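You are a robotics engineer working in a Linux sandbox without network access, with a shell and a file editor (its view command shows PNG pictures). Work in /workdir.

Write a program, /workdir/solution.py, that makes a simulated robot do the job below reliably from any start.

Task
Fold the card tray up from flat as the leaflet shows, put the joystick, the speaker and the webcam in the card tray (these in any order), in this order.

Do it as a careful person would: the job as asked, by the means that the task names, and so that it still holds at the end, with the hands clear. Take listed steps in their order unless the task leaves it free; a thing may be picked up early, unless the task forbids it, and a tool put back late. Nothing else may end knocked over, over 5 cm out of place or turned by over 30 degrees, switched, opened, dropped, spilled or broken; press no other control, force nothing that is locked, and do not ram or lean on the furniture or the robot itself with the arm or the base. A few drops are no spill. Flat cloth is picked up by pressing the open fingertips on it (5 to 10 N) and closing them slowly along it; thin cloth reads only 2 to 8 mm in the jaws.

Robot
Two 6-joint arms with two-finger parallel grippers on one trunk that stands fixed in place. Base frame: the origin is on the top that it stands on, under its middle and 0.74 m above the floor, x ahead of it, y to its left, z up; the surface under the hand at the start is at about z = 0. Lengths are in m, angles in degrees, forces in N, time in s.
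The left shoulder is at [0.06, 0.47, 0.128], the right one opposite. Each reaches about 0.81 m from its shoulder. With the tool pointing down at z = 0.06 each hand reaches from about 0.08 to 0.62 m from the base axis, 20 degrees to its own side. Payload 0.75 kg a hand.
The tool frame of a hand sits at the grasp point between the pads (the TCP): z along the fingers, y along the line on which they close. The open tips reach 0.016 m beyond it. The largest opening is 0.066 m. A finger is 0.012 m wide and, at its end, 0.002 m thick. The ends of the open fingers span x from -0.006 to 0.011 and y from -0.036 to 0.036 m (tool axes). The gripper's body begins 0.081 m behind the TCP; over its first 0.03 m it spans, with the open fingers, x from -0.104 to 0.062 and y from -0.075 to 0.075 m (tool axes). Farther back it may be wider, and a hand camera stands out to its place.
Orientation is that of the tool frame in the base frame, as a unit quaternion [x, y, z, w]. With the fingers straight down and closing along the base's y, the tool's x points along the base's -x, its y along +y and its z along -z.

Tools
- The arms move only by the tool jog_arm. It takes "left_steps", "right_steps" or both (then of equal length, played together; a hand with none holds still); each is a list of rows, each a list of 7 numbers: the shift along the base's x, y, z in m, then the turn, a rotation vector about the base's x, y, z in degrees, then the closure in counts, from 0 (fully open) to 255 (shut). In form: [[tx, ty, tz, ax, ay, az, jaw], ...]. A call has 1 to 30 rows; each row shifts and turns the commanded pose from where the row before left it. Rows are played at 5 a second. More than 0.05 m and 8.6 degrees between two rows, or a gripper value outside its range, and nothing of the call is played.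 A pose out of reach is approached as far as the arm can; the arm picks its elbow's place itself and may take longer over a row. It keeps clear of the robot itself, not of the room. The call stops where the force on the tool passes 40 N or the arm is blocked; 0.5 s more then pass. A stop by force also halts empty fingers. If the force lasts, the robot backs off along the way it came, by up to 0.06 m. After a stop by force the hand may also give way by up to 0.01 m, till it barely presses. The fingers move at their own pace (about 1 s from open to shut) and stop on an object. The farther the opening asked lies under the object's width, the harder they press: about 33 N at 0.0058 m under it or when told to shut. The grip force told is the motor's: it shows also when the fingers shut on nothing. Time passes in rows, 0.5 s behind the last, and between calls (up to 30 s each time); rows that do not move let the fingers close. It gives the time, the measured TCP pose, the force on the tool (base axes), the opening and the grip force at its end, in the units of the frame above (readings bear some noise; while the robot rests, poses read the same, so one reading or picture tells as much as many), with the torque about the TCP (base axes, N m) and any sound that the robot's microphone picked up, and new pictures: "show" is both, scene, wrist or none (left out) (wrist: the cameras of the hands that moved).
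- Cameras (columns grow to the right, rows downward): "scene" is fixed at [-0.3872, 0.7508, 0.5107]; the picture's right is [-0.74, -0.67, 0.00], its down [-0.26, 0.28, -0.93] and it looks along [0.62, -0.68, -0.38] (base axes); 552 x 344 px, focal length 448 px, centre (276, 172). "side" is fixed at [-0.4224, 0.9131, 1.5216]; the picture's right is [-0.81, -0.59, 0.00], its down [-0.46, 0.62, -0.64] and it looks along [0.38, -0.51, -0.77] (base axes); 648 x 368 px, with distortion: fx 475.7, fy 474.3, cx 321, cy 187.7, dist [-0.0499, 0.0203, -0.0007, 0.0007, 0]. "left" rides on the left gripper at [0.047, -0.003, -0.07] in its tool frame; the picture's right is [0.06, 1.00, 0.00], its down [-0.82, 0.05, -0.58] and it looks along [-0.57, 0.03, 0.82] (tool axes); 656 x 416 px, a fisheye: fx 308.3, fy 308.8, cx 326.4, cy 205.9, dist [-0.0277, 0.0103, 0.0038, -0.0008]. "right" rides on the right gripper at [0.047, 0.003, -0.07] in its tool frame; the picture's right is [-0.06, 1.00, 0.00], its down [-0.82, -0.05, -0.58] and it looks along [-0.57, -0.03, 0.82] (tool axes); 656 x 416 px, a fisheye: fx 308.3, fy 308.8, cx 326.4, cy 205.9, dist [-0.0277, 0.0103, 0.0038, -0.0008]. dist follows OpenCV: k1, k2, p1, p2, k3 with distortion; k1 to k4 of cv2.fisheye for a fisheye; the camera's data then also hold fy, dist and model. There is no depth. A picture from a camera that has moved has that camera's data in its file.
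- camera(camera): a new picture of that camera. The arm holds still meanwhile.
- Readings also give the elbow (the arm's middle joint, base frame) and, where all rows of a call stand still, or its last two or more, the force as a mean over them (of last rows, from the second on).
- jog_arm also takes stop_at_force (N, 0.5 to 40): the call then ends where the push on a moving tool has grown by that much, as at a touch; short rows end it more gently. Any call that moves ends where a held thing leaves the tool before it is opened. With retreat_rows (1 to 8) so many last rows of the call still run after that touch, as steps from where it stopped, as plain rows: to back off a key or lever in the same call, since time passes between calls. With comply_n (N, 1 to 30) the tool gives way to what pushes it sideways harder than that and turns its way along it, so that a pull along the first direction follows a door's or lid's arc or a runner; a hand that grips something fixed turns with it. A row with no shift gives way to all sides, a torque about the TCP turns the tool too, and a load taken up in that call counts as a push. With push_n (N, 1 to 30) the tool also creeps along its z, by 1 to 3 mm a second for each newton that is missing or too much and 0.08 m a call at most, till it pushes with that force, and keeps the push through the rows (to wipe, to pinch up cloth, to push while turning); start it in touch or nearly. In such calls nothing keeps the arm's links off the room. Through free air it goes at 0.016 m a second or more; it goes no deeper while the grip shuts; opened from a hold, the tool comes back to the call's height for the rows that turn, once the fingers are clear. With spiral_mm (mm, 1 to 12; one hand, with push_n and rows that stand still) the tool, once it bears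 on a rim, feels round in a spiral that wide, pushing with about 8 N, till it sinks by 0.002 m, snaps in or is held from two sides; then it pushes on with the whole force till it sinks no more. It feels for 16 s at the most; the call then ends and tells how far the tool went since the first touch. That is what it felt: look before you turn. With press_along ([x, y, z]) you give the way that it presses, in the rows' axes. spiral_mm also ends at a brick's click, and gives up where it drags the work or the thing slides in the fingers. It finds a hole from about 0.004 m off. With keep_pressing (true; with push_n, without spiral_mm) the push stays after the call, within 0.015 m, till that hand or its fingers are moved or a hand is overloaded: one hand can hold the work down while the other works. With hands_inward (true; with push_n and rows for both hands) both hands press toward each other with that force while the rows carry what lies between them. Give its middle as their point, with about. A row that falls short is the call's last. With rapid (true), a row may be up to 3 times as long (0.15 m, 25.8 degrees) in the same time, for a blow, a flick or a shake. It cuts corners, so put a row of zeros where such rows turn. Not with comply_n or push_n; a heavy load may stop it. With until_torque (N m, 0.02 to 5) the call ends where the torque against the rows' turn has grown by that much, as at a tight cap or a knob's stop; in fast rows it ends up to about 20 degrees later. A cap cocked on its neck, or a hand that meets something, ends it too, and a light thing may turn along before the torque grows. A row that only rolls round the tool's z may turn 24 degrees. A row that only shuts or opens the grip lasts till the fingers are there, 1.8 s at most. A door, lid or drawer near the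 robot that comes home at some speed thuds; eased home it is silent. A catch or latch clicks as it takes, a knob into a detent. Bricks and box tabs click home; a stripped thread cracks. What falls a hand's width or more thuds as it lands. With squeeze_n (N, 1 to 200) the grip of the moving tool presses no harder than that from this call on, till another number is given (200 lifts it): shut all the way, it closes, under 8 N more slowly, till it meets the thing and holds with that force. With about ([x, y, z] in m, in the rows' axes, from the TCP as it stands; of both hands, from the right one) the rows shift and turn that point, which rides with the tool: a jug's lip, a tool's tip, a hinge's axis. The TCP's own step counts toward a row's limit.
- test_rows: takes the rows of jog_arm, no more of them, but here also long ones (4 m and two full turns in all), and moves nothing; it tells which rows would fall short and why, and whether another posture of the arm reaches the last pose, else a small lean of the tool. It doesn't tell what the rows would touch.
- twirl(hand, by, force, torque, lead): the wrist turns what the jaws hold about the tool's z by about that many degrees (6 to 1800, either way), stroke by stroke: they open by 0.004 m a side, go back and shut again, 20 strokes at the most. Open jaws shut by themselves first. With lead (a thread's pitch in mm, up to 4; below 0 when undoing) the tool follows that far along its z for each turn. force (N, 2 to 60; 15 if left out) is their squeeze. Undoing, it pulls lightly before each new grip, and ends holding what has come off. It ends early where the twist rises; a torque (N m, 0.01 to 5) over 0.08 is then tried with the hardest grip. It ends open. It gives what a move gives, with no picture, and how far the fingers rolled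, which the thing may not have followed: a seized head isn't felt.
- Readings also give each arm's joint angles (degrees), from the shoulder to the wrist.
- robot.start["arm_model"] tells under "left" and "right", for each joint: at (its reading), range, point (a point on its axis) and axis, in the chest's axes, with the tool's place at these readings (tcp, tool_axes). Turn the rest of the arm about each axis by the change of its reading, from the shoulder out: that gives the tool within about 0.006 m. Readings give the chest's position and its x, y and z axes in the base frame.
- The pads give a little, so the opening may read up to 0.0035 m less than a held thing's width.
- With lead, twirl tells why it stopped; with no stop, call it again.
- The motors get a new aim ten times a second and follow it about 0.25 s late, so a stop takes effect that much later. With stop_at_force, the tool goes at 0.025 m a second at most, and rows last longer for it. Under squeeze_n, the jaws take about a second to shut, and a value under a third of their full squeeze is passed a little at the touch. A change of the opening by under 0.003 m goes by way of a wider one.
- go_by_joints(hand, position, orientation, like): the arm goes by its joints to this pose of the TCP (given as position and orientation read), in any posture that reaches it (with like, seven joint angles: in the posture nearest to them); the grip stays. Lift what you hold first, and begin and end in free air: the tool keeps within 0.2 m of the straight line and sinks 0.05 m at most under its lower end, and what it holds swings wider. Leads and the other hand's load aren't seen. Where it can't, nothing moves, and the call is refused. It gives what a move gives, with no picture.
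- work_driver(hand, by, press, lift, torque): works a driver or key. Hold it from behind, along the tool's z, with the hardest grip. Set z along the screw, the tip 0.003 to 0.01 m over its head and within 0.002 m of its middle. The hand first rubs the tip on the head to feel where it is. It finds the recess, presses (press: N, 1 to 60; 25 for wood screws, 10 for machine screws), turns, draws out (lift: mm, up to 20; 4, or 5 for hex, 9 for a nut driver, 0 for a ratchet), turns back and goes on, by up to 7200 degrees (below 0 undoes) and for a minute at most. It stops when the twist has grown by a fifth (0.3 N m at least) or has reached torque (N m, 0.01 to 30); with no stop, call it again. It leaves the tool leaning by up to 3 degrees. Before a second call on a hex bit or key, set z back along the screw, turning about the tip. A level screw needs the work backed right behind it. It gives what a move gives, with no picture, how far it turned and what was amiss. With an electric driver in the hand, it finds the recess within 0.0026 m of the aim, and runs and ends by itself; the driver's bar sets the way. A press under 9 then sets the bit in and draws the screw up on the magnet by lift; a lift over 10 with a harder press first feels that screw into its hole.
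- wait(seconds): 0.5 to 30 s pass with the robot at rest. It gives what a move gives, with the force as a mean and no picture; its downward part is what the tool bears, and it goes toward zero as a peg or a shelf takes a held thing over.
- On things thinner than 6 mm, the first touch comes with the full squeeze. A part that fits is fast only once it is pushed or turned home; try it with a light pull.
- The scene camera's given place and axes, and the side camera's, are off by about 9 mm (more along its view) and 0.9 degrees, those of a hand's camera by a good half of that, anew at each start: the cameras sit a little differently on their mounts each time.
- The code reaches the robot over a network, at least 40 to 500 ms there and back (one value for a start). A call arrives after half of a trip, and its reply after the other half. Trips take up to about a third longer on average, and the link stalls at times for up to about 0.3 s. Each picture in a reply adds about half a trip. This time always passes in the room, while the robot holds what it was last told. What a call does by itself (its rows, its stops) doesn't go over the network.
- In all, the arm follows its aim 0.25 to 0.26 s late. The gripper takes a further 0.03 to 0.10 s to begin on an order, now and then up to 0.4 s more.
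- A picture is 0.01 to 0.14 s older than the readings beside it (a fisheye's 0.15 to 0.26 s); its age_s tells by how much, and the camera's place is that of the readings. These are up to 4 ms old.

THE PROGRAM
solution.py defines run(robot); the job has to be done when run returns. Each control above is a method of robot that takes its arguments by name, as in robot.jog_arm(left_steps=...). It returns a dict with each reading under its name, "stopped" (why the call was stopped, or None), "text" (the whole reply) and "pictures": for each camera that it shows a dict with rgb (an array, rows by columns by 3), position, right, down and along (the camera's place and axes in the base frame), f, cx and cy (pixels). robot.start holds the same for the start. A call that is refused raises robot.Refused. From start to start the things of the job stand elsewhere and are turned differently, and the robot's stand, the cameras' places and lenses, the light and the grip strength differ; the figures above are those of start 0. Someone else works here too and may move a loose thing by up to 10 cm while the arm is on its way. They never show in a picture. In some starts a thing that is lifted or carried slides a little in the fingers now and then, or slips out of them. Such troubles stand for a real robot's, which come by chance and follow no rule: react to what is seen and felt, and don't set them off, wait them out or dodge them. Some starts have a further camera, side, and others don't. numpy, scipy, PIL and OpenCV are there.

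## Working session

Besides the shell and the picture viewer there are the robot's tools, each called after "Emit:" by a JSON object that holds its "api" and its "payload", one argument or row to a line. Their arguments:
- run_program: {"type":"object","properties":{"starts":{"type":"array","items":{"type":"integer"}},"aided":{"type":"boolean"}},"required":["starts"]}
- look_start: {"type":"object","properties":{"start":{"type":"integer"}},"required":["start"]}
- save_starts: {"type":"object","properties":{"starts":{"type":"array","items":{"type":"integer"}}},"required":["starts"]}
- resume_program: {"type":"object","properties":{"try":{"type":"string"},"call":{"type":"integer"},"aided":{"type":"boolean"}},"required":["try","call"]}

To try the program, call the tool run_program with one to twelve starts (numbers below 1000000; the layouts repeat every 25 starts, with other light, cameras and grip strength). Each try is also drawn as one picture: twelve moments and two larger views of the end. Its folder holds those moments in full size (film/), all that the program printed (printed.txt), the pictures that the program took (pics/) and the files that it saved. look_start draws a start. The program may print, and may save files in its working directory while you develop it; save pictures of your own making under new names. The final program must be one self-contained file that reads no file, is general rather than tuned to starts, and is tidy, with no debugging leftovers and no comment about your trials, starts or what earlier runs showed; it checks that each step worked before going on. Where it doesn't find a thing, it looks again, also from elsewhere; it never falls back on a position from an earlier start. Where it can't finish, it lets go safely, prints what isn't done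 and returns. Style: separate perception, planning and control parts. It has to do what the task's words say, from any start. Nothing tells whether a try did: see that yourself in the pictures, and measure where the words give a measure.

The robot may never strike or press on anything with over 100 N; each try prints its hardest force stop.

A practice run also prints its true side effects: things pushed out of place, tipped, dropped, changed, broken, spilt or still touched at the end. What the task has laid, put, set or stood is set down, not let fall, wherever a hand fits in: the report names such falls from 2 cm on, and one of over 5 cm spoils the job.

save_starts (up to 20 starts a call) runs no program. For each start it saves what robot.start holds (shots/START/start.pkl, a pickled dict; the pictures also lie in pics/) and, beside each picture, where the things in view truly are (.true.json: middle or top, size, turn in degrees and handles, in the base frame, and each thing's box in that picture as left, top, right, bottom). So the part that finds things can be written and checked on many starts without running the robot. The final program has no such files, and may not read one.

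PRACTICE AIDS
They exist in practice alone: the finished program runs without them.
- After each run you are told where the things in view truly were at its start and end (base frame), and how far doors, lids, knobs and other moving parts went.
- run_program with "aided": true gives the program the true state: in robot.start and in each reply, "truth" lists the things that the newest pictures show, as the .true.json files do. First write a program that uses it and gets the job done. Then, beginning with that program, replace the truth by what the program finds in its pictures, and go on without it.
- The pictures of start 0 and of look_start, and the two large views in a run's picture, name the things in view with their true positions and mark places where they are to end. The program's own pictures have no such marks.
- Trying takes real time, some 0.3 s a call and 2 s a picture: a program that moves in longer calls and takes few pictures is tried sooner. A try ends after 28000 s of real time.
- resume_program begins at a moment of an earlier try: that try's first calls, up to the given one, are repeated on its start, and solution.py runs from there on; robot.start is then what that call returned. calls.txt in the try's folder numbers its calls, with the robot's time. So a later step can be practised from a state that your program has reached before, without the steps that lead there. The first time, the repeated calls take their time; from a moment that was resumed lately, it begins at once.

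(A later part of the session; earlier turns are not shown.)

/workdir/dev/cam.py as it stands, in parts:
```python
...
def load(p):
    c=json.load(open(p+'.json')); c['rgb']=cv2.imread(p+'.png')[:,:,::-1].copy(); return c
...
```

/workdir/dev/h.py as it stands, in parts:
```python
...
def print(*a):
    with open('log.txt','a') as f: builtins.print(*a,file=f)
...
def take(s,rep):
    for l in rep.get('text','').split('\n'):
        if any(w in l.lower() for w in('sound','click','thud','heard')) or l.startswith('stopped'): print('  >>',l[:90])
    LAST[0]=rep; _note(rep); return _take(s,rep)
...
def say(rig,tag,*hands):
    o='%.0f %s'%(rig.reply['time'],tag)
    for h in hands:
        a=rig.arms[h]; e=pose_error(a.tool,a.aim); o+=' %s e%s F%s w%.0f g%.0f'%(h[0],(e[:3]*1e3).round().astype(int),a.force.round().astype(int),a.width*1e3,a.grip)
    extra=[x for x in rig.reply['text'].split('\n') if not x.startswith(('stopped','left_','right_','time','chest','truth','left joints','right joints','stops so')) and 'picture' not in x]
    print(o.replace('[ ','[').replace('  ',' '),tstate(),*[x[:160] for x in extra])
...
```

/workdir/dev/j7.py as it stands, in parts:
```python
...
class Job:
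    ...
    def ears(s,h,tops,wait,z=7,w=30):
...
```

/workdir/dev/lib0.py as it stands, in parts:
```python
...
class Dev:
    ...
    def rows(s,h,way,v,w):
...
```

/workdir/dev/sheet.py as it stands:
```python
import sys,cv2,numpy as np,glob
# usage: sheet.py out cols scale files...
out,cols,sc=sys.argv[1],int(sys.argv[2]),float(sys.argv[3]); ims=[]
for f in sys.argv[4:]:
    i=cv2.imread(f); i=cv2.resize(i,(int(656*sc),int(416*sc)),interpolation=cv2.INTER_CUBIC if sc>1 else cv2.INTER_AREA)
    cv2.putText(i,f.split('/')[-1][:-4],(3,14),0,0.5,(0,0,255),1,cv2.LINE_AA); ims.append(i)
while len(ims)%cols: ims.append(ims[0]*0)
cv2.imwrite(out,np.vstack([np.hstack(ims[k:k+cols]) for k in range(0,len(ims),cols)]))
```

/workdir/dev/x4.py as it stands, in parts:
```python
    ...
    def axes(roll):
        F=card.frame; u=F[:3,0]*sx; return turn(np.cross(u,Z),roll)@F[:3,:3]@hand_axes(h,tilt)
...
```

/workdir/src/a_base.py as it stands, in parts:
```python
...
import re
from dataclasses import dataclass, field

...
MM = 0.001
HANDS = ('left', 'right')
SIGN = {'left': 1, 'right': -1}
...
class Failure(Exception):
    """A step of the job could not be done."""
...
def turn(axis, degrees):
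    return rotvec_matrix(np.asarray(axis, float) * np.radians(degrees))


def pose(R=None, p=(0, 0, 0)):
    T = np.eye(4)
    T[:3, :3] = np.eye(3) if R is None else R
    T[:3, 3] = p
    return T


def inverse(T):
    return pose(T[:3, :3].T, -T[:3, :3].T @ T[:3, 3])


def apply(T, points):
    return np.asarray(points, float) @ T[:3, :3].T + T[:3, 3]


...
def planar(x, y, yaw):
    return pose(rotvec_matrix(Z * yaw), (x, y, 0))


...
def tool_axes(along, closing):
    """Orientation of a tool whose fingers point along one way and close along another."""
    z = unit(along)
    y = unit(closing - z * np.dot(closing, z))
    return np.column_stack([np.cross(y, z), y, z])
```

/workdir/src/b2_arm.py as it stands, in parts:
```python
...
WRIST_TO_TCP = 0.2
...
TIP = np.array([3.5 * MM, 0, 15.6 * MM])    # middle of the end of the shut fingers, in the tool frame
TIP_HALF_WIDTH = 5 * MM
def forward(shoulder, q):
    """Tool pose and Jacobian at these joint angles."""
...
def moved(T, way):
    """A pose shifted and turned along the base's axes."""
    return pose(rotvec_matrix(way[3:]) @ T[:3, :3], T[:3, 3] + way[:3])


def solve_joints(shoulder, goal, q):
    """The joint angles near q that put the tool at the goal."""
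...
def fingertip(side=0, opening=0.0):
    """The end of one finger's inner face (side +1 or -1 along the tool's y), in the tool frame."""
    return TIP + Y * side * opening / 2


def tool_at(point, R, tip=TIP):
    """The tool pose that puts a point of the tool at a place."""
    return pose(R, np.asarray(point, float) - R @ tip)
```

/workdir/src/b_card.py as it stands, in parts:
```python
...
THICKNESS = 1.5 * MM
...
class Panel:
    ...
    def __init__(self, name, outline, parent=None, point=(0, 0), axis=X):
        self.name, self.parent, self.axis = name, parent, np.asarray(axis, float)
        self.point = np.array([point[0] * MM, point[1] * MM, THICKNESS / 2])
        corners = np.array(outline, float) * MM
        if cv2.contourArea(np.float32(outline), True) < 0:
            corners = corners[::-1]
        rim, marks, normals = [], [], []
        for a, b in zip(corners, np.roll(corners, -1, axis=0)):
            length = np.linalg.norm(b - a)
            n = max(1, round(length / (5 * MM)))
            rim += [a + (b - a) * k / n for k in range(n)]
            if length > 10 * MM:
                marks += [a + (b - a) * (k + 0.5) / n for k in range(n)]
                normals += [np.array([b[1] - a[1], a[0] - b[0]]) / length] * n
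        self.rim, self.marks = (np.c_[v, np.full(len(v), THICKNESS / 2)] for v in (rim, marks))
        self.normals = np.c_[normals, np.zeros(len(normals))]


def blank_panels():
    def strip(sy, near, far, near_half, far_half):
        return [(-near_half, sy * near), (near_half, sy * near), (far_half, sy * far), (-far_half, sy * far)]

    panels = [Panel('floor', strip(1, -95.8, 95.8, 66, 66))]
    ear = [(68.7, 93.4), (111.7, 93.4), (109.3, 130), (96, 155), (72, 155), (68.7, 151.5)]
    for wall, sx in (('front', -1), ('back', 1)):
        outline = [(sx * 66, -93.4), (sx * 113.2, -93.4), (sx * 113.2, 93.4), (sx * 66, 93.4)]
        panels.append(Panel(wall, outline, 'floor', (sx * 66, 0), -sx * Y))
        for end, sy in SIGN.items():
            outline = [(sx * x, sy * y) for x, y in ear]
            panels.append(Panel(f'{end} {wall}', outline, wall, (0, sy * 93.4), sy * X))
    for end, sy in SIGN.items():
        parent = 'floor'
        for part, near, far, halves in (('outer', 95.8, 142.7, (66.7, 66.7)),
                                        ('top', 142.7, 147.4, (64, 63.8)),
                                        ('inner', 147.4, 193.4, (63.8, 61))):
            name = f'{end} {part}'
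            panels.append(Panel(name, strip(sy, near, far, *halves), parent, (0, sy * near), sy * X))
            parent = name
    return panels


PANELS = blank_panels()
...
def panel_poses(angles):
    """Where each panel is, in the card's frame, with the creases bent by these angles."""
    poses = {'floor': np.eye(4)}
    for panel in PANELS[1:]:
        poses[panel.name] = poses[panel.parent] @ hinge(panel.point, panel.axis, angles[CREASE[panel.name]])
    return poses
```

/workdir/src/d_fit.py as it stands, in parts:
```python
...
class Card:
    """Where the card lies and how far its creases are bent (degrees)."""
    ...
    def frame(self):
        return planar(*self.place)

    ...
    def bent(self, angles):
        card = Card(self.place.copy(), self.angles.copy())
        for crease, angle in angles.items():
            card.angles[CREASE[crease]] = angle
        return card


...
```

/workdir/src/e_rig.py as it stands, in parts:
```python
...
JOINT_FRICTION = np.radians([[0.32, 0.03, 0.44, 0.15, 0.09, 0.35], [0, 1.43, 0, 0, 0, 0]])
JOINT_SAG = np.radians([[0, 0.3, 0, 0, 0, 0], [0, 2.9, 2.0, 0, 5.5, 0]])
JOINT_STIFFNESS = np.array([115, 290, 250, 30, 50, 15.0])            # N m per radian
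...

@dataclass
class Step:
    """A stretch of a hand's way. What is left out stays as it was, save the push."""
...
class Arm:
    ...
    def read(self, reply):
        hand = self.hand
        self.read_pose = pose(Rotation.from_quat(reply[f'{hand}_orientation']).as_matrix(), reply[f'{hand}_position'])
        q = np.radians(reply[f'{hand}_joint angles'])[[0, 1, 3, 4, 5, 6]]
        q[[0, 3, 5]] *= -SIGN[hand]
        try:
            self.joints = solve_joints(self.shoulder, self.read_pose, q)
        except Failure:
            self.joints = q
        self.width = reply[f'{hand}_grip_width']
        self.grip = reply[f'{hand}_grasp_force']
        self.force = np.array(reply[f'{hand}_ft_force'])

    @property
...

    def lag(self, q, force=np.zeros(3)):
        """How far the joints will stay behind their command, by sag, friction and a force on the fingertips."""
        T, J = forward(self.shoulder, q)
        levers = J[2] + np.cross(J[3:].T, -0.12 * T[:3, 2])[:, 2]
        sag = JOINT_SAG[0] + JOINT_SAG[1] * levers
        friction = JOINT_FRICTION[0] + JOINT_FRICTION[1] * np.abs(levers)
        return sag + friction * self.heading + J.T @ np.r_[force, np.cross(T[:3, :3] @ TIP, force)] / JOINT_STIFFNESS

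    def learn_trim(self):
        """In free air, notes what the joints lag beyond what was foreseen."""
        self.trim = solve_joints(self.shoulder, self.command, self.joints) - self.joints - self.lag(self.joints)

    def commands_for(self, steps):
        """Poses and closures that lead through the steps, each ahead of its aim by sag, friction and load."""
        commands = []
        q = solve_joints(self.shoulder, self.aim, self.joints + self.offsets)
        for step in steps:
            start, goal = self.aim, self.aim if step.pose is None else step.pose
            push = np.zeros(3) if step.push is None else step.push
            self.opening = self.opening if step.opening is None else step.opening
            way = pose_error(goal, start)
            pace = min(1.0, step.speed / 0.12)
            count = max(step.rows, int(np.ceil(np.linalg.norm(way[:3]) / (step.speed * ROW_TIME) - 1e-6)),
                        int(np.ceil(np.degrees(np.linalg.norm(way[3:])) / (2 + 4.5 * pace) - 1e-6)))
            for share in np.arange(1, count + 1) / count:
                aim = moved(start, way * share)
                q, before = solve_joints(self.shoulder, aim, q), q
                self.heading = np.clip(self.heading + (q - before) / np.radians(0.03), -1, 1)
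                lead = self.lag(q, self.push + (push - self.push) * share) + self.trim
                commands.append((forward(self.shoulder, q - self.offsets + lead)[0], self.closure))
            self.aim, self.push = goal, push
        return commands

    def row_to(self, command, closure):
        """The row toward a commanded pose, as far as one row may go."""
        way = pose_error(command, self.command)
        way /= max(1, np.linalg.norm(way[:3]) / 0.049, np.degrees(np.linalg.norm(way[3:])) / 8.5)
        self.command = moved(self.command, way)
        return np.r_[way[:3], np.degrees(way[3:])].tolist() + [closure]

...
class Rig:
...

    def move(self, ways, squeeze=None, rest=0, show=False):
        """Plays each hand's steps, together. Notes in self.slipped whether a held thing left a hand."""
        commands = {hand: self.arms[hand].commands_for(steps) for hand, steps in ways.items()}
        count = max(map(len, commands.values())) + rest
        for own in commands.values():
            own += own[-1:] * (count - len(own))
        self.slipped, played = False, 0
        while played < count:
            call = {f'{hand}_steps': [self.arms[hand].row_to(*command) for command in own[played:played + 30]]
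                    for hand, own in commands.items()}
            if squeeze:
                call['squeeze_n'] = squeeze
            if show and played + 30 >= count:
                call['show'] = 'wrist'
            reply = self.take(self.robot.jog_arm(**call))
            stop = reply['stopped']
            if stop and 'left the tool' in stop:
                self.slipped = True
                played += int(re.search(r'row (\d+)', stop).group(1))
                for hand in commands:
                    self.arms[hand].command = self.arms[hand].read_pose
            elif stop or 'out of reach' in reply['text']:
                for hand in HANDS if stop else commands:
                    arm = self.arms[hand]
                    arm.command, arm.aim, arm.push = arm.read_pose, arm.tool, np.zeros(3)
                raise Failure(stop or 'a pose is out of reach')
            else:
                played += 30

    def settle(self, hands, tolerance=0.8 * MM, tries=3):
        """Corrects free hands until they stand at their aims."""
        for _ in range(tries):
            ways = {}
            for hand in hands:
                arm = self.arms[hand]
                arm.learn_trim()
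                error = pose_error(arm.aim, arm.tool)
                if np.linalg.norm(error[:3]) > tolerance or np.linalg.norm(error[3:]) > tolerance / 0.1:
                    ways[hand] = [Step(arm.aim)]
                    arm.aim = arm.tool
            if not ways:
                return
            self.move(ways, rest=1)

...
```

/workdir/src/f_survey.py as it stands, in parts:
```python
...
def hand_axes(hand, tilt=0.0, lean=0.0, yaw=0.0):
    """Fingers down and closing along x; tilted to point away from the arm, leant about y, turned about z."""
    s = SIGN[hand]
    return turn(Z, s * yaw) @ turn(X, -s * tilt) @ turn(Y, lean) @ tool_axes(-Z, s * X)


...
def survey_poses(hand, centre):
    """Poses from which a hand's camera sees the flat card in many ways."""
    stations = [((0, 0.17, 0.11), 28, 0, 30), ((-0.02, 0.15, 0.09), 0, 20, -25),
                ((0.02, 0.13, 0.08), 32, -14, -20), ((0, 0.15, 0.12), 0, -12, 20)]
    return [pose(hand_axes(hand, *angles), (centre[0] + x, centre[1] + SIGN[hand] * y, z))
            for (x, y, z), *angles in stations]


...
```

```bash
cd /workdir && d=$(ls -d runs/* | tail -1); echo $d; tail -n +12 $d/log.txt | cut -c1-420; ls $d/pics/*.png
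```

```text
runs/032_start12
340 p88[-34. 60.] r e[-1 4 2] F[-2 -9 2] w54 g1 (203 138 1 y-3 t0) b=77 lb=70 rb=95 ro=80 rt=64 ri=24
342 c0[-32. 46.] r e[-1 2 -1] F[-1 -7 2] w51 g1 (203 138 1 y-3 t0) b=86 lb=70 rb=90 ro=76 rt=81 ri=29
343 c1[-31. 39.] r e[-1 3 3] F[-2 -9 4] w38 g1 (203 138 1 y-3 t0) b=88 lb=70 rb=95 ro=81 rt=65 ri=55
345 c2[-25. 23.] r e[-2 0 -3] F[-3 -11  1] w28 g0 (203 138 1 y-3 t0) b=88 lb=70 rb=89 ro=87 rt=82 ri=63
348 c4[-21. 13.] r e[-2 1 0] F[-3 -11  1] w23 g0 (203 136 1 y-3 t0) b=88 lb=70 rb=90 ro=89 rt=95 ri=61
351 clamp r e[-3 2 2] F[1 4 -1] w6 g17 (202 139 1 y-3 t0) b=88 lb=70 rb=90 ro=90 rt=74 ri=106
352 clamp2 r e[-2 2 3] F[2 9 -1] w5 g27 (203 139 1 y-3 t0) b=88 lb=70 rb=90 ro=90 rt=74 ri=106
355 open r e[-3 2 0] F[-2 -12  0] w40 g0 (203 139 1 y-3 t0) b=88 lb=70 rb=90 ro=90 rt=74 ri=105
357 free r e[-3 1 -2] F[0 0 -4] w40 g0 (203 139 1 y-3 t0) b=88 lb=70 rb=90 ro=90 rt=74 ri=105
361 end r e[-4 2 0] F[-3 -9 0] w66 g0 (203 139 1 y-3 t0) b=88 lb=70 rb=90 ro=90 rt=74 ri=105
363 touch r e[-2 2 2] F[2 4 7] w40 g0 (203 139 1 y-3 t0) b=88 lb=70 rb=90 ro=90 rt=74 ri=105
365 press10 r e[-2 2 2] F[2 8 16] w40 g0 (203 139 1 y-3 t0) b=87 lb=70 rb=90 ro=90 rt=74 ri=104
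367 press18 r e[-2 2 2] F[2 7 23] w40 g0 (203 139 1 y-3 t0) b=87 lb=70 rb=90 ro=90 rt=75 ri=104
368 press26 r e[-2 2 1] F[-1 -6 27] w40 g0 (203 139 1 y-3 t0) b=87 lb=70 rb=90 ro=89 rt=75 ri=103
['stopped', 'text', 'time', 'left_position', 'left_orientation', 'left_ft_force', 'left_mean force', 'left_ft_torque', 'left_grip_width', 'left_grasp_force', 'left_joint angles', 'left_elbow', 'right_position', 'right_orientation', 'right_ft_force', 'right_mean force', 'right_ft_torque', 'right_grip_width', 'right_grasp_force', 'right_joint angles', 'right_elbow', "right joints allow a turn about the tool's z of", 'c
375 free r e[-3 2 2] F[0 -1 -5] w40 g0 (202 138 1 y-3 t0) b=87 lb=70 rb=90 ro=89 rt=74 ri=104
377 end r e[-2 3 1] F[2 11 0] w66 g0 (202 138 1 y-3 t0) b=87 lb=70 rb=90 ro=89 rt=74 ri=104
runs/032_start12/pics/142_right.png
runs/032_start12/pics/146_right.png
runs/032_start12/pics/154_right.png
runs/032_start12/pics/164_right.png
runs/032_start12/pics/180_right.png
runs/032_start12/pics/188_right.png
```

```bash
cd /workdir && python3 dev/sheet.py tmp/s.png 2 1.0 runs/032_start12/pics/180_right.png runs/032_start12/pics/188_right.png; cat runs/032_start12/printed.txt | tail -5 | cut -c1-300; tail -n 4 runs/032_start12/log.txt | head -1 | cut -c400-; grep -c . runs/032_start12/calls.txt; grep -v jog_arm runs/032_start12/calls.txt | tail -5;  python3 - <<'E'
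import pickle,glob
d=pickle.load(open(sorted(glob.glob('/workdir/runs/032_start12/v*.pkl'))[-1],'rb'))
for k,v in d['truth'].items():
    if 'right' in k and 'ear' not in k or k in('card tray','card tray inside'): print(v)
E
```

```text
149
110 284.7 s go_by_joints
111 285.8 s go_by_joints
116 302.0 s wait
126 325.3 s wait
147 373.3 s wait
{'name': 'card tray', 'centre': [0.202, 0.138, 0.001], 'size': [0.191, 0.132, 0.002], 'yaw': -93.0, 'tilt': 0, 'foot_top_z': [0.0, 0.002]}
{'name': 'card tray inside', 'top': [0.206, 0.138, 0.002], 'size': [0.152, 0.106], 'yaw': -93.0}
{'name': 'card tray right inner wall', 'centre': [0.198, 0.048, 0.026], 'handles': [[0.198, 0.048, 0.011]], 'moves': 'turns', 'axis': [-1.0, 0.05, 0.0], 'pivot': [0.198, 0.047, 0.049], 'now': 103.8, 'shut_open': [90.0, 0.0]}
{'name': 'card tray right wall top', 'centre': [0.198, 0.044, 0.049], 'moves': 'turns', 'axis': [-1.0, 0.05, 0.0], 'pivot': [0.198, 0.042, 0.048], 'now': 74.0, 'shut_open': [90.0, 0.0]}
{'name': 'card tray right outer wall', 'centre': [0.198, 0.042, 0.025], 'moves': 'turns', 'axis': [-1.0, 0.05, 0.0], 'pivot': [0.198, 0.042, 0.001], 'now': 89.4, 'shut_open': [90.0, 0.0]}
```

View /workdir/tmp/s.png

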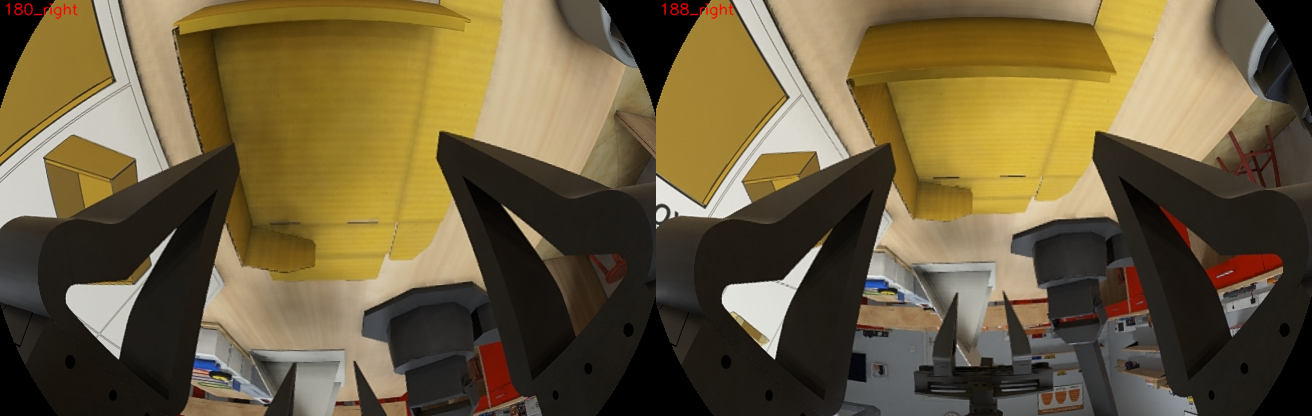

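```bash
cd /workdir
python3 - <<'E'
s=open('/workdir/src/e_rig.py').read()
s=s.replace("""        self.force = np.array(reply[f'{hand}_ft_force'])
""","""        self.wrench = np.r_[reply[f'{hand}_ft_force'], reply[f'{hand}_ft_torque']]
""")
a=s.index("    def lag(self"); b=s.index("    def learn_trim")
s=s[:a]+'''    def lag(self, q, wrench, heading):
        """How far the joints stay behind their command by sag, by a load on the world and by friction."""
        T, J = forward(self.shoulder, q)
        levers = J[2] + np.cross(J[3:].T, -0.12 * T[:3, 2])[:, 2]
        sag = JOINT_SAG[0] + JOINT_SAG[1] * levers
        friction = JOINT_FRICTION[0] + JOINT_FRICTION[1] * np.abs(levers)
        return sag + J.T @ wrench / JOINT_STIFFNESS + friction * heading

    def felt_command(self):
        """The commanded pose as the motors' effort tells it."""
        return forward(self.shoulder, self.joints + self.lag(self.joints, -self.wrench, 0))[0]

'''+s[b:]
s=s.replace("""        self.trim = solve_joints(self.shoulder, self.command, self.joints) - self.joints - self.lag(self.joints)
""","""        lag = solve_joints(self.shoulder, self.command, self.joints) - self.joints
        self.trim = lag - self.lag(self.joints, np.zeros(6), self.heading)
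""")
s=s.replace("""                lead = self.lag(q, self.push + (push - self.push) * share) + self.trim
""","""                force = self.push + (push - self.push) * share
                lead = self.lag(q, np.r_[force, np.cross(aim[:3, :3] @ TIP, force)], self.heading) + self.trim
""")
a=s.index("    def move(self"); b=s.index("    def settle(")
s=s[:a]+'''    def move(self, ways, squeeze=None, rest=0, show=False):
        """Plays each hand's steps, together. Notes in self.slipped whether a held thing left a hand."""
        self.slipped = False
        try:
            commands = {hand: self.arms[hand].commands_for(steps) for hand, steps in ways.items()}
            count = max(map(len, commands.values())) + rest
            for own in commands.values():
                own += own[-1:] * (count - len(own))
            played = 0
            while played < count:
                played += self.play({hand: own[played:played + 30] for hand, own in commands.items()},
                                    squeeze, show and played + 30 >= count)
        except Failure:
            for hand in ways:
                self.arms[hand].aim, self.arms[hand].push = self.arms[hand].tool, np.zeros(3)
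            raise

    def play(self, commands, squeeze, show):
        """One call of rows. Returns how many of them were played."""
        before = {hand: self.arms[hand].command for hand in commands}
        call = {f'{hand}_steps': [self.arms[hand].row_to(*command) for command in own]
                for hand, own in commands.items()}
        call.update({'squeeze_n': squeeze} if squeeze else {}, **({'show': 'wrist'} if show else {}))
        try:
            reply = self.take(self.robot.jog_arm(**call))
        except self.robot.Refused as refusal:
            for hand, command in before.items():
                self.arms[hand].command = command
            raise Failure(f'a move was refused: {refusal}')
        stop = reply['stopped'] or ('a pose is out of reach' if 'out of reach' in reply['text'] else None)
        if not stop:
            return 30
        for hand in commands:
            self.arms[hand].command = self.arms[hand].felt_command()
        if 'left the tool' not in stop:
            raise Failure(stop)
        self.slipped = True
        return int(re.search(r'row (\\d+)', stop).group(1))

'''+s[b:]
open('/workdir/src/e_rig.py','w').write(s)
s=open('/workdir/dev/h.py').read()
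s=s.replace("a.force.round()","a.wrench[:3].round()")
open('/workdir/dev/h.py','w').write(s)
E
cat > src/f_plan.py <<'E'


# ---------------------------------------------------------------------------
# Planning: the hands' ways. Plain numbers in this part are mm, degrees and N.
# ---------------------------------------------------------------------------

OTHER = {'left': 'right', 'right': 'left'}
WALL_SIGN = {'front': -1, 'back': 1}
INNER, MIDDLE, OUTER = -1, 0, 1     # the finger nearer to the tray's middle, the line between, the farther one
SAFE_HEIGHT = 115
OPEN = 66


def hand_axes(hand, tilt=0.0, lean=0.0, yaw=0.0):
    """Fingers down and closing along x; tilted to point away from the arm, leant about y, turned about z."""
    s = SIGN[hand]
    return turn(Z, s * yaw) @ turn(X, -s * tilt) @ turn(Y, lean) @ tool_axes(-Z, s * X)


def direction(degrees):
    return np.array([np.cos(np.radians(degrees)), np.sin(np.radians(degrees))])


def rest_pose(hand):
    return pose(hand_axes(hand), (0.16, SIGN[hand] * 0.24, 0.2))


def survey_poses(hand, centre):
    """Poses from which a hand's camera sees the flat card in many ways."""
    stations = [((0, 0.17, 0.11), 28, 0, 30), ((-0.02, 0.15, 0.09), 0, 20, -25),
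                ((0.02, 0.13, 0.08), 32, -14, -20), ((0, 0.15, 0.12), 0, -12, 20)]
    return [pose(hand_axes(hand, *angles), (centre[0] + x, centre[1] + SIGN[hand] * y, z))
            for (x, y, z), *angles in stations]


def overview_pose(hand, card):
    """A pose over a hand's own end of the card, from which its camera sees all of the card."""
    return card.frame @ pose(hand_axes(hand), np.array([0, SIGN[hand] * 165, 165]) * MM)


def rise(tool):
    """Straight up, till the fingertips are above every part of the card."""
    return Step(moved(tool, np.r_[0, 0, max(0, SAFE_HEIGHT * MM - apply(tool, TIP)[2]), 0, 0, 0]), speed=0.12)


def press_pose(hand, card, x=0, y=40, tilt=25, height=0):
    """Both fingertips on the tray's floor, y toward the hand's own end."""
    point = np.array([x, SIGN[hand] * y, 1.5 + height]) * MM
    return card.frame @ tool_at(point, hand_axes(hand, tilt), TIP + X * TIP_HALF_WIDTH)


def press_down(hand, card, opening=50, force=23, **where):
    return [Step(press_pose(hand, card, height=SAFE_HEIGHT, **where), opening * MM),
            Step(press_pose(hand, card, height=10, **where), speed=0.12),
            Step(press_pose(hand, card, **where), speed=0.04), Step(push=-Z * force, rows=2)]


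class Section:
    """An upright plane across a crease, along which a hand closes: u runs outward from the crease, z up."""

    def __init__(self, card, origin, outward, axes, tilted=False):
        self.origin = apply(card.frame, np.r_[origin, 0] * MM)
        self.outward = card.frame[:3, :3] @ outward
        self.axes = card.frame[:3, :3] @ axes
        self.side = np.sign(self.axes[:, 1] @ self.outward)
        self.corner = X * TIP_HALF_WIDTH * tilted

    def step(self, finger, point, roll=0, opening=0, **how):
        """A fingertip to a point (u, z), with the hand rolled toward the tray's middle."""
        place = self.origin + (self.outward * point[0] + Z * point[1]) * MM
        R = turn(np.cross(self.outward, Z), roll) @ self.axes
        return Step(tool_at(place, R, fingertip(finger * self.side, opening * MM) + self.corner), opening * MM, **how)

    def tip(self, arm, finger):
        offset = apply(arm.tool, fingertip(finger * self.side, arm.width) + self.corner) - self.origin
        return np.array([offset @ self.outward, offset[2]]) / MM


def wall_section(card, wall, hand, y, tilt):
    sx = WALL_SIGN[wall]
    return Section(card, (sx * 66, SIGN[hand] * y), X * sx, hand_axes(hand, tilt), True)


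def end_section(card, end, y=95.8):
    return Section(card, (0, SIGN[end] * y), Y * SIGN[end], tool_axes(-Z, Y))


class Pinch:
    """Raises a flat panel: one fingertip stands just inside its crease, the other lifts its edge by friction."""
    BITE = 9    # how much narrower than the panel the fingers are told to close

    def __init__(self, section, length, inset, roll=0.0):
        self.section, self.length, self.inset, self.roll = section, length, inset, roll

    def span(self, roll):
        """The opening at which the outer finger still meets the edge."""
        angle = roll + np.degrees(np.arcsin(self.inset / self.length * np.sin(np.radians(roll))))
        return np.linalg.norm(direction(angle) * self.length + (self.inset, 0))

    def over(self, height, **how):
        return self.section.step(INNER, (-self.inset, height), self.roll, OPEN, **how)

    def land(self, force):
        return [self.over(1.5, speed=0.03), Step(push=-Z * force, rows=2)]

    def hold(self, roll, force, rows=1):
        step = self.section.step(INNER, (-self.inset, 1.5), roll, self.span(roll), push=-Z * force, rows=rows)
        return replace(step, opening=step.opening - self.BITE * MM)

    def lift(self, roll, force):
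        return [self.hold(r, force) for r in np.linspace(self.roll, roll, int(np.ceil((roll - self.roll) / 2.5)) + 1)[1:]]

    def let_go(self, roll, width):
        opening = min(OPEN, width / MM + 8)
        return [self.section.step(INNER, (-self.inset, z), r, opening, **how)
                for z, r, how in ((2.5, roll, {'rows': 2}), (5, roll, {'rows': 2}), (60, roll * 0.4, {'speed': 0.08}))]


def wall_pinches(card, wall, attempt=0):
    """The upright hand that starts a long wall, and the tilted one that takes it over, with their pinches."""
    first = 'left' if wall == 'back' else 'right'
    roll = (-1.5, -2.3, -0.8)[attempt % 3]
    return {first: Pinch(wall_section(card, wall, first, 82, 3), 47.2, 16.3, roll),
            OTHER[first]: Pinch(wall_section(card, wall, OTHER[first], 75, 32), 47.2, 14)}


def flap_pinch(card, end, attempt=0):
    return Pinch(end_section(card, end, 142.7), 50.7, 12.8, (-1.5, -2.3, -0.8)[attempt % 3])


class WallPush:
    """The left hand's outer finger gets under a raised long wall and folds it over; the right holds the floor."""
    OPENING = 45

    def __init__(self, card, wall):
        self.section = wall_section(card, wall, 'left', 40, 32)
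        self.holder = dict(x=-WALL_SIGN[wall] * 14, tilt=42)
        self.start = card.angle(wall)

    @staticmethod
    def contact(angle):
        face = direction(angle - 90) * 0.75 + (0, 0.75)
        if angle > 90:
            return face + direction(angle) * 34
        return np.maximum(face + direction(angle) * np.interp(angle, (50, 80), (44.2, 47.2)) - (0, 13), (-99, 3))

    def outside(self, height=3, **how):
        return self.section.step(OUTER, (self.contact(self.start)[0] + 8, height), 0, self.OPENING, **how)

    def at(self, angle):
        return self.section.step(OUTER, self.contact(angle), 0, self.OPENING, speed=0.05)

    def over(self, angle):
        return [self.outside(speed=0.08)] + [self.at(a) for a in np.linspace(self.start, angle, 17)]

    def back(self, angle):
        return [self.at(a) for a in np.arange(angle - 8, 75, -8)] + [self.section.step(OUTER, (14, 70), 0, self.OPENING)]

    def reached(self, arm):
        u, z = self.section.tip(arm, OUTER)
        return np.degrees(np.arctan2(z - 0.75, u))


class EarPush:
    """A fingertip sweeps an ear inward, low on its outer face, and far enough for it to stay across the end."""
    OVERFOLD = 147

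    def __init__(self, card, end, wall):
        self.card, self.end, self.sx = card, end, WALL_SIGN[wall]
        self.start = card.angle(f'{end} {wall}') - 11

    def at(self, angle, height=12, **how):
        mirror = np.array([self.sx, SIGN[self.end]])
        radius, clearance = np.interp(angle, (-20, 0, 60), (34, 42, 48)), np.interp(angle, (90, 150), (1, 2.5))
        point = ((66, 93.4) + direction(90 + angle) * radius + direction(angle) * clearance) * mirror
        opening = np.interp(angle, (40, 85), (30, 4)) * MM
        R = turn(Y, -self.sx * np.interp(angle, (85, 135), (0, 12))) @ hand_axes(self.end, 38)
        tip = fingertip(np.sign(R[0, 1] * self.sx), opening) - X * TIP_HALF_WIDTH
        return Step(self.card.frame @ tool_at(np.r_[point, height] * MM, R, tip), opening, **how)

    def over(self):
        return ([self.at(self.start, 65), self.at(self.start, speed=0.08)]
                + [self.at(a, speed=0.05) for a in np.linspace(self.start, self.OVERFOLD, 19)[1:]])

    def back(self):
        return [self.at(a, speed=0.06) for a in np.arange(self.OVERFOLD - 10, 65, -10)] + [self.at(70, 65)]


class Flap:
    """An end flap of outer wall, top and inner wall, and the ways of the hand on its side that fold it."""
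    OUTER_WALL, TOP, INNER_WALL = 46.9, 4.7, 46.0
    RAMP = -28      # the roll at which the back of a finger slopes under an edge

    def __init__(self, card, end):
        self.section = end_section(card, end)
        self.outer, self.top, self.inner = (card.angle(f'{end} {part}') for part in ('outer', 'top', 'inner'))
        self.fold = self.top + self.inner

    @property
    def edge(self):
        return (direction(self.outer) * self.OUTER_WALL + direction(self.outer + self.top) * self.TOP
                + direction(self.outer + self.fold) * self.INNER_WALL)

    def outside(self, height, **how):
        return self.section.step(INNER, (self.edge[0] + 10, height), self.RAMP, **how)

    def carry(self):
        """The shut fingers push under the raised edge and carry it up till the outer wall stands."""
        reach, start = np.linalg.norm(self.edge), np.degrees(np.arctan2(self.edge[1], self.edge[0]))
        points = []
        for angle in np.arange(0, 81 - start, 5):
            u, z = direction(start + angle) * (reach - np.interp(angle, (0, 10, 30, 60), (7, 8, 4, 1)))
            points.append((u + 3, max(2, z - np.interp(angle, (0, 10, 50, 80), (10, 8, 14, 16)))))
        way = [self.section.step(INNER, point, self.RAMP, speed=0.04) for point in points + [(8, 80), (-10, 80)]]
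        return [self.outside(40), self.outside(max(2, self.edge[1] - 10), speed=0.06)] + way

    def leave(self):
        return [self.section.step(INNER, point, self.RAMP, speed=0.08) for point in ((40, 85), (70, 105))]

    def around(self, outer, pointing, back=0, opening=0, **how):
        """The jaws around the inner wall and the top, with their tips at the top's crease."""
        point = direction(outer) * (self.OUTER_WALL - 2) + (0, 0.75) + direction(pointing) * back
        return self.section.step(MIDDLE, point, pointing - 90, opening, **how)

    def straddle(self, back, **how):
        return self.around(self.outer, self.outer + self.fold, back, 40, **how)

    def crease(self):
        """The shut jaws bend the top's crease alone, which is stiffer than its neighbour till it has been bent."""
        return [self.around(self.outer - 5, 90, speed=0.03), self.around(35, 115, speed=0.03)]

    def release(self):
        return [self.around(42, 100, speed=0.05), Step(opening=40 * MM, rows=4), self.around(42, 95, 62, 40, speed=0.08)]

    def on_inner_wall(self, outer, fold):
        return direction(outer) * 47.7 + direction(outer + fold) * 34 + direction(outer + fold - 90) * 2

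    def before_tuck(self, height=0, **how):
        point = self.on_inner_wall(self.outer, self.fold) + direction(self.outer + self.fold - 90) * 10
        return self.section.step(INNER, point + (0, height), -20, **how)

    def backed(self, point, roll, gap, force=0):
        """The inner finger on the inner wall, the outer one a gap outside the outer wall."""
        opening = (gap - point[0]) / np.cos(np.radians(roll))
        return self.section.step(INNER, point, roll, opening, push=-Z * force, speed=0.04)

    def tuck(self):
        """Stands the outer wall up by the inner wall, and rolls that down over the ears."""
        way = [self.section.step(INNER, self.on_inner_wall(a, self.fold + 10), -20, speed=0.04)
               for a in np.linspace(self.outer, 75, 4)]
        return [self.before_tuck()] + way + [
            self.backed(self.on_inner_wall(82, self.fold + 15), -18, 24),
            self.backed(self.on_inner_wall(88, max(80, self.fold + 15)), -14, 22),
            self.backed((-30, 46), -10, 20, 3), self.backed((-28, 36), -8, 10, 4), self.backed((-25, 26), -5, 3, 4)]

    def lower(self):
        return [self.backed((-18, 13), 0, 2, 2)]

    def clamp(self):
        return [replace(self.section.step(INNER, (-5.5, 10), 0, 6, rows=4), opening=0.0)]

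    def unclamp(self):
        return [self.section.step(INNER, (-24, 10), 0, 40, rows=4)]


# ---------------------------------------------------------------------------
# Planning: where the card has to lie for each stage
# ---------------------------------------------------------------------------

HAND_BODY = np.array([(x, side * y, z) for side in (-1, 1) for x, y, z in (
    (22, 77, -78), (-22, 77, -78), (-108, 27, -92), (-108, 27, -135), (62, 35, -80))]) * MM
TRUNK_RADIUS_LOW, TRUNK_RADIUS_HIGH = 0.082, 0.045     # what fingertips and the rest of a hand keep from the trunk
WRIST_REACH = (0.10, 0.602)                            # least from the waist's axis, most from the shoulder
LEAFLET_SLOPE = np.tan(np.radians(56))
ROOM_NEEDED, ROOM_WANTED = 5 * MM, 16 * MM


def wall_extremes(card, wall):
    steps = [('left', WallPush(card, wall).outside())]
    for hand, pinch in wall_pinches(card, wall).items():
        steps += [(hand, pinch.over(0))]
    return steps


def ear_extremes(card, end):
    pushes = [EarPush(card, end, wall) for wall in WALL_SIGN]
    return [(end, push.at(angle)) for push in pushes for angle in (push.start, 20, 60)]


def flap_extremes(card, end):
    flap = Flap(card, end)
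    return [(end, step) for step in (flap_pinch(card, end).hold(28, 0), flap.outside(2), flap.around(35, 115))]


class Room:
    """What is in the way of the card and the hands: the trunk, the leaflet, and whatever lies to the right."""

    def __init__(self, shoulders, leaflet, card):
        self.shoulders, self.leaflet = shoulders, leaflet
        self.right_bound = card_points(card)[:, 1].min()

    def margins(self, places, card, steps):
        """For each place of the card, the least room left to it and to hands at these steps."""
        local = inverse(card.frame)
        rotations = np.array([planar(*place)[:3] for place in places])

        def spread(points):
            return np.einsum('nij,kj->nki', rotations, np.c_[apply(local, points), np.ones(len(points))])

        def before_leaflet(points):
            return (points[..., 2] / LEAFLET_SLOPE - apply(inverse(self.leaflet), points)[..., 0]).min(axis=1)

        sheet = spread(card_points(card))
        margins = [before_leaflet(sheet), sheet[..., 1].min(axis=1) - self.right_bound + ROOM_NEEDED]
        for hand, step in steps:
            tips = spread(apply(step.pose, [fingertip(side, step.opening + 4 * MM) for side in (-1, 1)]))
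            body = spread(apply(step.pose, HAND_BODY))
            wrist = spread(apply(step.pose, [-Z * WRIST_TO_TCP]))[:, 0] - self.shoulders[hand]
            margins += [before_leaflet(tips), before_leaflet(body), tips[..., 1].min(axis=1) - self.right_bound,
                        np.linalg.norm(tips[..., :2], axis=-1).min(axis=1) - TRUNK_RADIUS_LOW,
                        np.linalg.norm(body[..., :2], axis=-1).min(axis=1) - TRUNK_RADIUS_HIGH,
                        np.linalg.norm(wrist[:, :2], axis=1) - WRIST_REACH[0],
                        WRIST_REACH[1] - np.linalg.norm(wrist, axis=1)]
        return np.min(margins, axis=0)

    def better_place(self, card, steps):
        """The nearest place with ample room for these steps, or None where the card may stay."""
        places = np.array([(x, y, yaw) for x in np.arange(0.11, 0.235, 0.005) for y in np.arange(0, 0.185, 0.01)
                           for yaw in np.radians(np.arange(-14, 15, 2))])
        now, *margins = self.margins(np.vstack([card.place, places]), card, steps)
        way = np.linalg.norm((places - card.place) * (1, 1, 0.15), axis=1)
        best = np.argmax(np.minimum(margins, ROOM_WANTED) - 0.02 * way)
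        return places[best] if now < min(ROOM_NEEDED, margins[best] - 4 * MM) else None
E
python3 - <<'E'
s=open('/workdir/src/a_base.py').read()
s=s.replace("import dataclass, field","import dataclass, field, replace")
open('/workdir/src/a_base.py','w').write(s)
s=open('/workdir/src/d_fit.py').read()
s=s.replace('''@dataclass
class View:''','''def card_points(card):
    """The corners of all the card's panels in the base frame."""
    poses = panel_poses(card.angles)
    return np.vstack([apply(card.frame @ poses[panel.name], panel.corners) for panel in PANELS])


@dataclass
class View:''')
open('/workdir/src/d_fit.py','w').write(s)
s=open('/workdir/src/b_card.py').read()
s=s.replace("self.rim, self.marks = (np.c_[v, np.full(len(v), THICKNESS / 2)] for v in (rim, marks))","self.corners, self.rim, self.marks = (np.c_[v, np.full(len(v), THICKNESS / 2)] for v in (corners, rim, marks))")
open('/workdir/src/b_card.py','w').write(s)
E
cat > tmp/stage.py <<'E'
import sys,json,glob; sys.path.insert(0,'/workdir')
exec(''.join(open('/workdir/src/%s.py'%n).read() for n in 'a_base b_card b2_arm c_picture d_fit e_rig f_plan'.split()))
L={}
for s in range(25):
    T={}
    for f in glob.glob('/workdir/shots/%d/pics/*.true.json'%s):
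        d=json.load(open(f))
        for t in (d if isinstance(d,list) else d.get('things',d)): T[t['name']]=t
    c=T['card tray']; l=T.get('folding leaflet')
    if not l: continue
    ly=np.radians(l['yaw']+90); foot=np.array(l['centre'][:2])-np.array([np.cos(ly),np.sin(ly)])*0.0965
    card=Card(np.array([c['centre'][0]+.004,c['centre'][1],np.radians(c['yaw']+90)]))
    room=Room({h:np.array([.06,SIGN[h]*.47,.128]) for h in HANDS},planar(*foot,ly),card); o='%2d'%s
    for f,a,after in ((wall_extremes,'back',{'back':85,'left back':-10,'right back':-10}),(wall_extremes,'front',{'front':85,'left front':-10,'right front':-10}),(ear_extremes,'left',{'left back':85,'left front':85}),(ear_extremes,'right',{'right back':85,'right front':85}),(flap_extremes,'right',{'right outer':90,'right top':90,'right inner':90}),(flap_extremes,'left',{})):
        st=f(card,a); p=room.better_place(card,st)
        if p is not None: card=Card(p,card.angles); o+=' | %4.0f %4.0f %3.0f'%(*(p*[1e3,1e3,57.3]),)
        else: o+=' |'+' '*14
        o+=' m%3.0f'%(room.margins([card.place],card,f(card,a))[0]*1e3); card=card.bent(after)
    print(o)
E
python3 tmp/stage.py
```

```text
 0 |               m  5 |  210  120 -12 m 16 |  205  120  -6 m 17 |               m 11 |               m 27 |               m 45
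 1 |  150   40  12 m 17 |  205  130  -8 m 16 |  195  130  -6 m 17 |  200  130  -2 m 17 |               m 18 |               m 47
 4 |               m  5 |  195  140  -6 m 17 |  190  110   0 m 16 |               m 16 |  190  130   0 m 19 |               m 38
 5 |               m  5 |  230  100  -4 m 16 |               m 16 |  220  100  -8 m 19 |               m 28 |               m 40
 6 |               m  5 |  195  140  -6 m 17 |               m 18 |  140  160  14 m 11 |  140  140  12 m 17 |  160  140  -2 m 17
 7 |  135  120  -4 m 16 |  175  170   2 m 17 |  165  110   2 m  8 |               m  8 |  165  130  10 m 17 |  175  120   2 m 17
 8 |               m  5 |  195  140  -6 m 17 |  190  120  -4 m 17 |               m  7 |               m 10 |               m 48
 9 |  170  120  -6 m 16 |  195  140  -6 m 17 |               m 18 |  200  130  -2 m 17 |               m 15 |               m 51
11 |  145  120  -4 m 17 |  190  150  -4 m 16 |  190  150  -8 m 16 |  180  110  -6 m  1 |  180  130  -8 m 16 |               m 43
12 |               m  5 |  220   80   2 m 18 |               m 19 |  210   80  -2 m 21 |               m 11 |               m 48
13 |  140  100   2 m 17 |  180  160   0 m 17 |  170  100   2 m 17 |               m 17 |  170  120   2 m 22 |               m 12
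14 |  160  110 -10 m 16 |  195  140  -6 m 17 |               m 18 |  175  100  -2 m 11 |  175  120  -2 m 21 |               m 37
15 |  140    0  -4 m 46 |  205   20   2 m 16 |               m 21 |               m 14 |               m 42 |               m 43
16 |  170  120   0 m 16 |  195  140  -6 m 17 |               m  9 |  205  140  -2 m 17 |               m  7 |               m 40
17 |               m  5 |  180  160   0 m 17 |  205  120  10 m 10 |  200  120   4 m 16 |  195  130  10 m 16 |  200  130   6 m 18
18 |               m  5 |  180  160   0 m 17 |  185  110   4 m 14 |  175  110   2 m 16 |  175  130   2 m 21 |               m 14
19 |               m  5 |  205  110  10 m 16 |               m  5 |               m  5 |               m 29 |               m 13
20 |  165   90  -2 m 17 |  210  100   8 m 16 |               m 16 |               m 16 |               m 14 |               m 30
22 |  130   80   0 m 17 |  175  170   2 m 19 |  150  100  14 m 17 |  160   80   2 m 16 |  160  100   2 m 22 |               m 14
24 |               m  5 |  160  180   6 m 17 |  160  100  14 m 18 |  150  100  10 m 17 |               m 15 |  160   90   2 m 20
```

```bash
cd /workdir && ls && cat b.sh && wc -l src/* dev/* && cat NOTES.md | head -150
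```

```text
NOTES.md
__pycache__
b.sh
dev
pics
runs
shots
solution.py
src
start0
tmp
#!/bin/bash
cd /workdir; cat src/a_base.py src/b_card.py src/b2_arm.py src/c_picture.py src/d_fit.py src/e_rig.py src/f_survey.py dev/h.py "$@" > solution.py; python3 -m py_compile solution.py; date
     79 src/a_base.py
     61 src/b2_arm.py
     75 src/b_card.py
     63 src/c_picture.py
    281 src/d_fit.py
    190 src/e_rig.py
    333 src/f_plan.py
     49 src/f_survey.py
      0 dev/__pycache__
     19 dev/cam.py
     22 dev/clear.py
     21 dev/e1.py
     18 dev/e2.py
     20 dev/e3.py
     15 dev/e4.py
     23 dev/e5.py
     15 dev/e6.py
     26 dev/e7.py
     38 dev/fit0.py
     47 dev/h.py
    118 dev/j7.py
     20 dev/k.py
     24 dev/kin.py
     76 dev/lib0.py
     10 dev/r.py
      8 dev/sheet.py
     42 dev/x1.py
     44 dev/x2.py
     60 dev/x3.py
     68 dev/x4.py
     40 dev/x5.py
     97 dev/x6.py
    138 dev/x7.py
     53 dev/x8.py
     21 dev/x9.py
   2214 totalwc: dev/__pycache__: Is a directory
```

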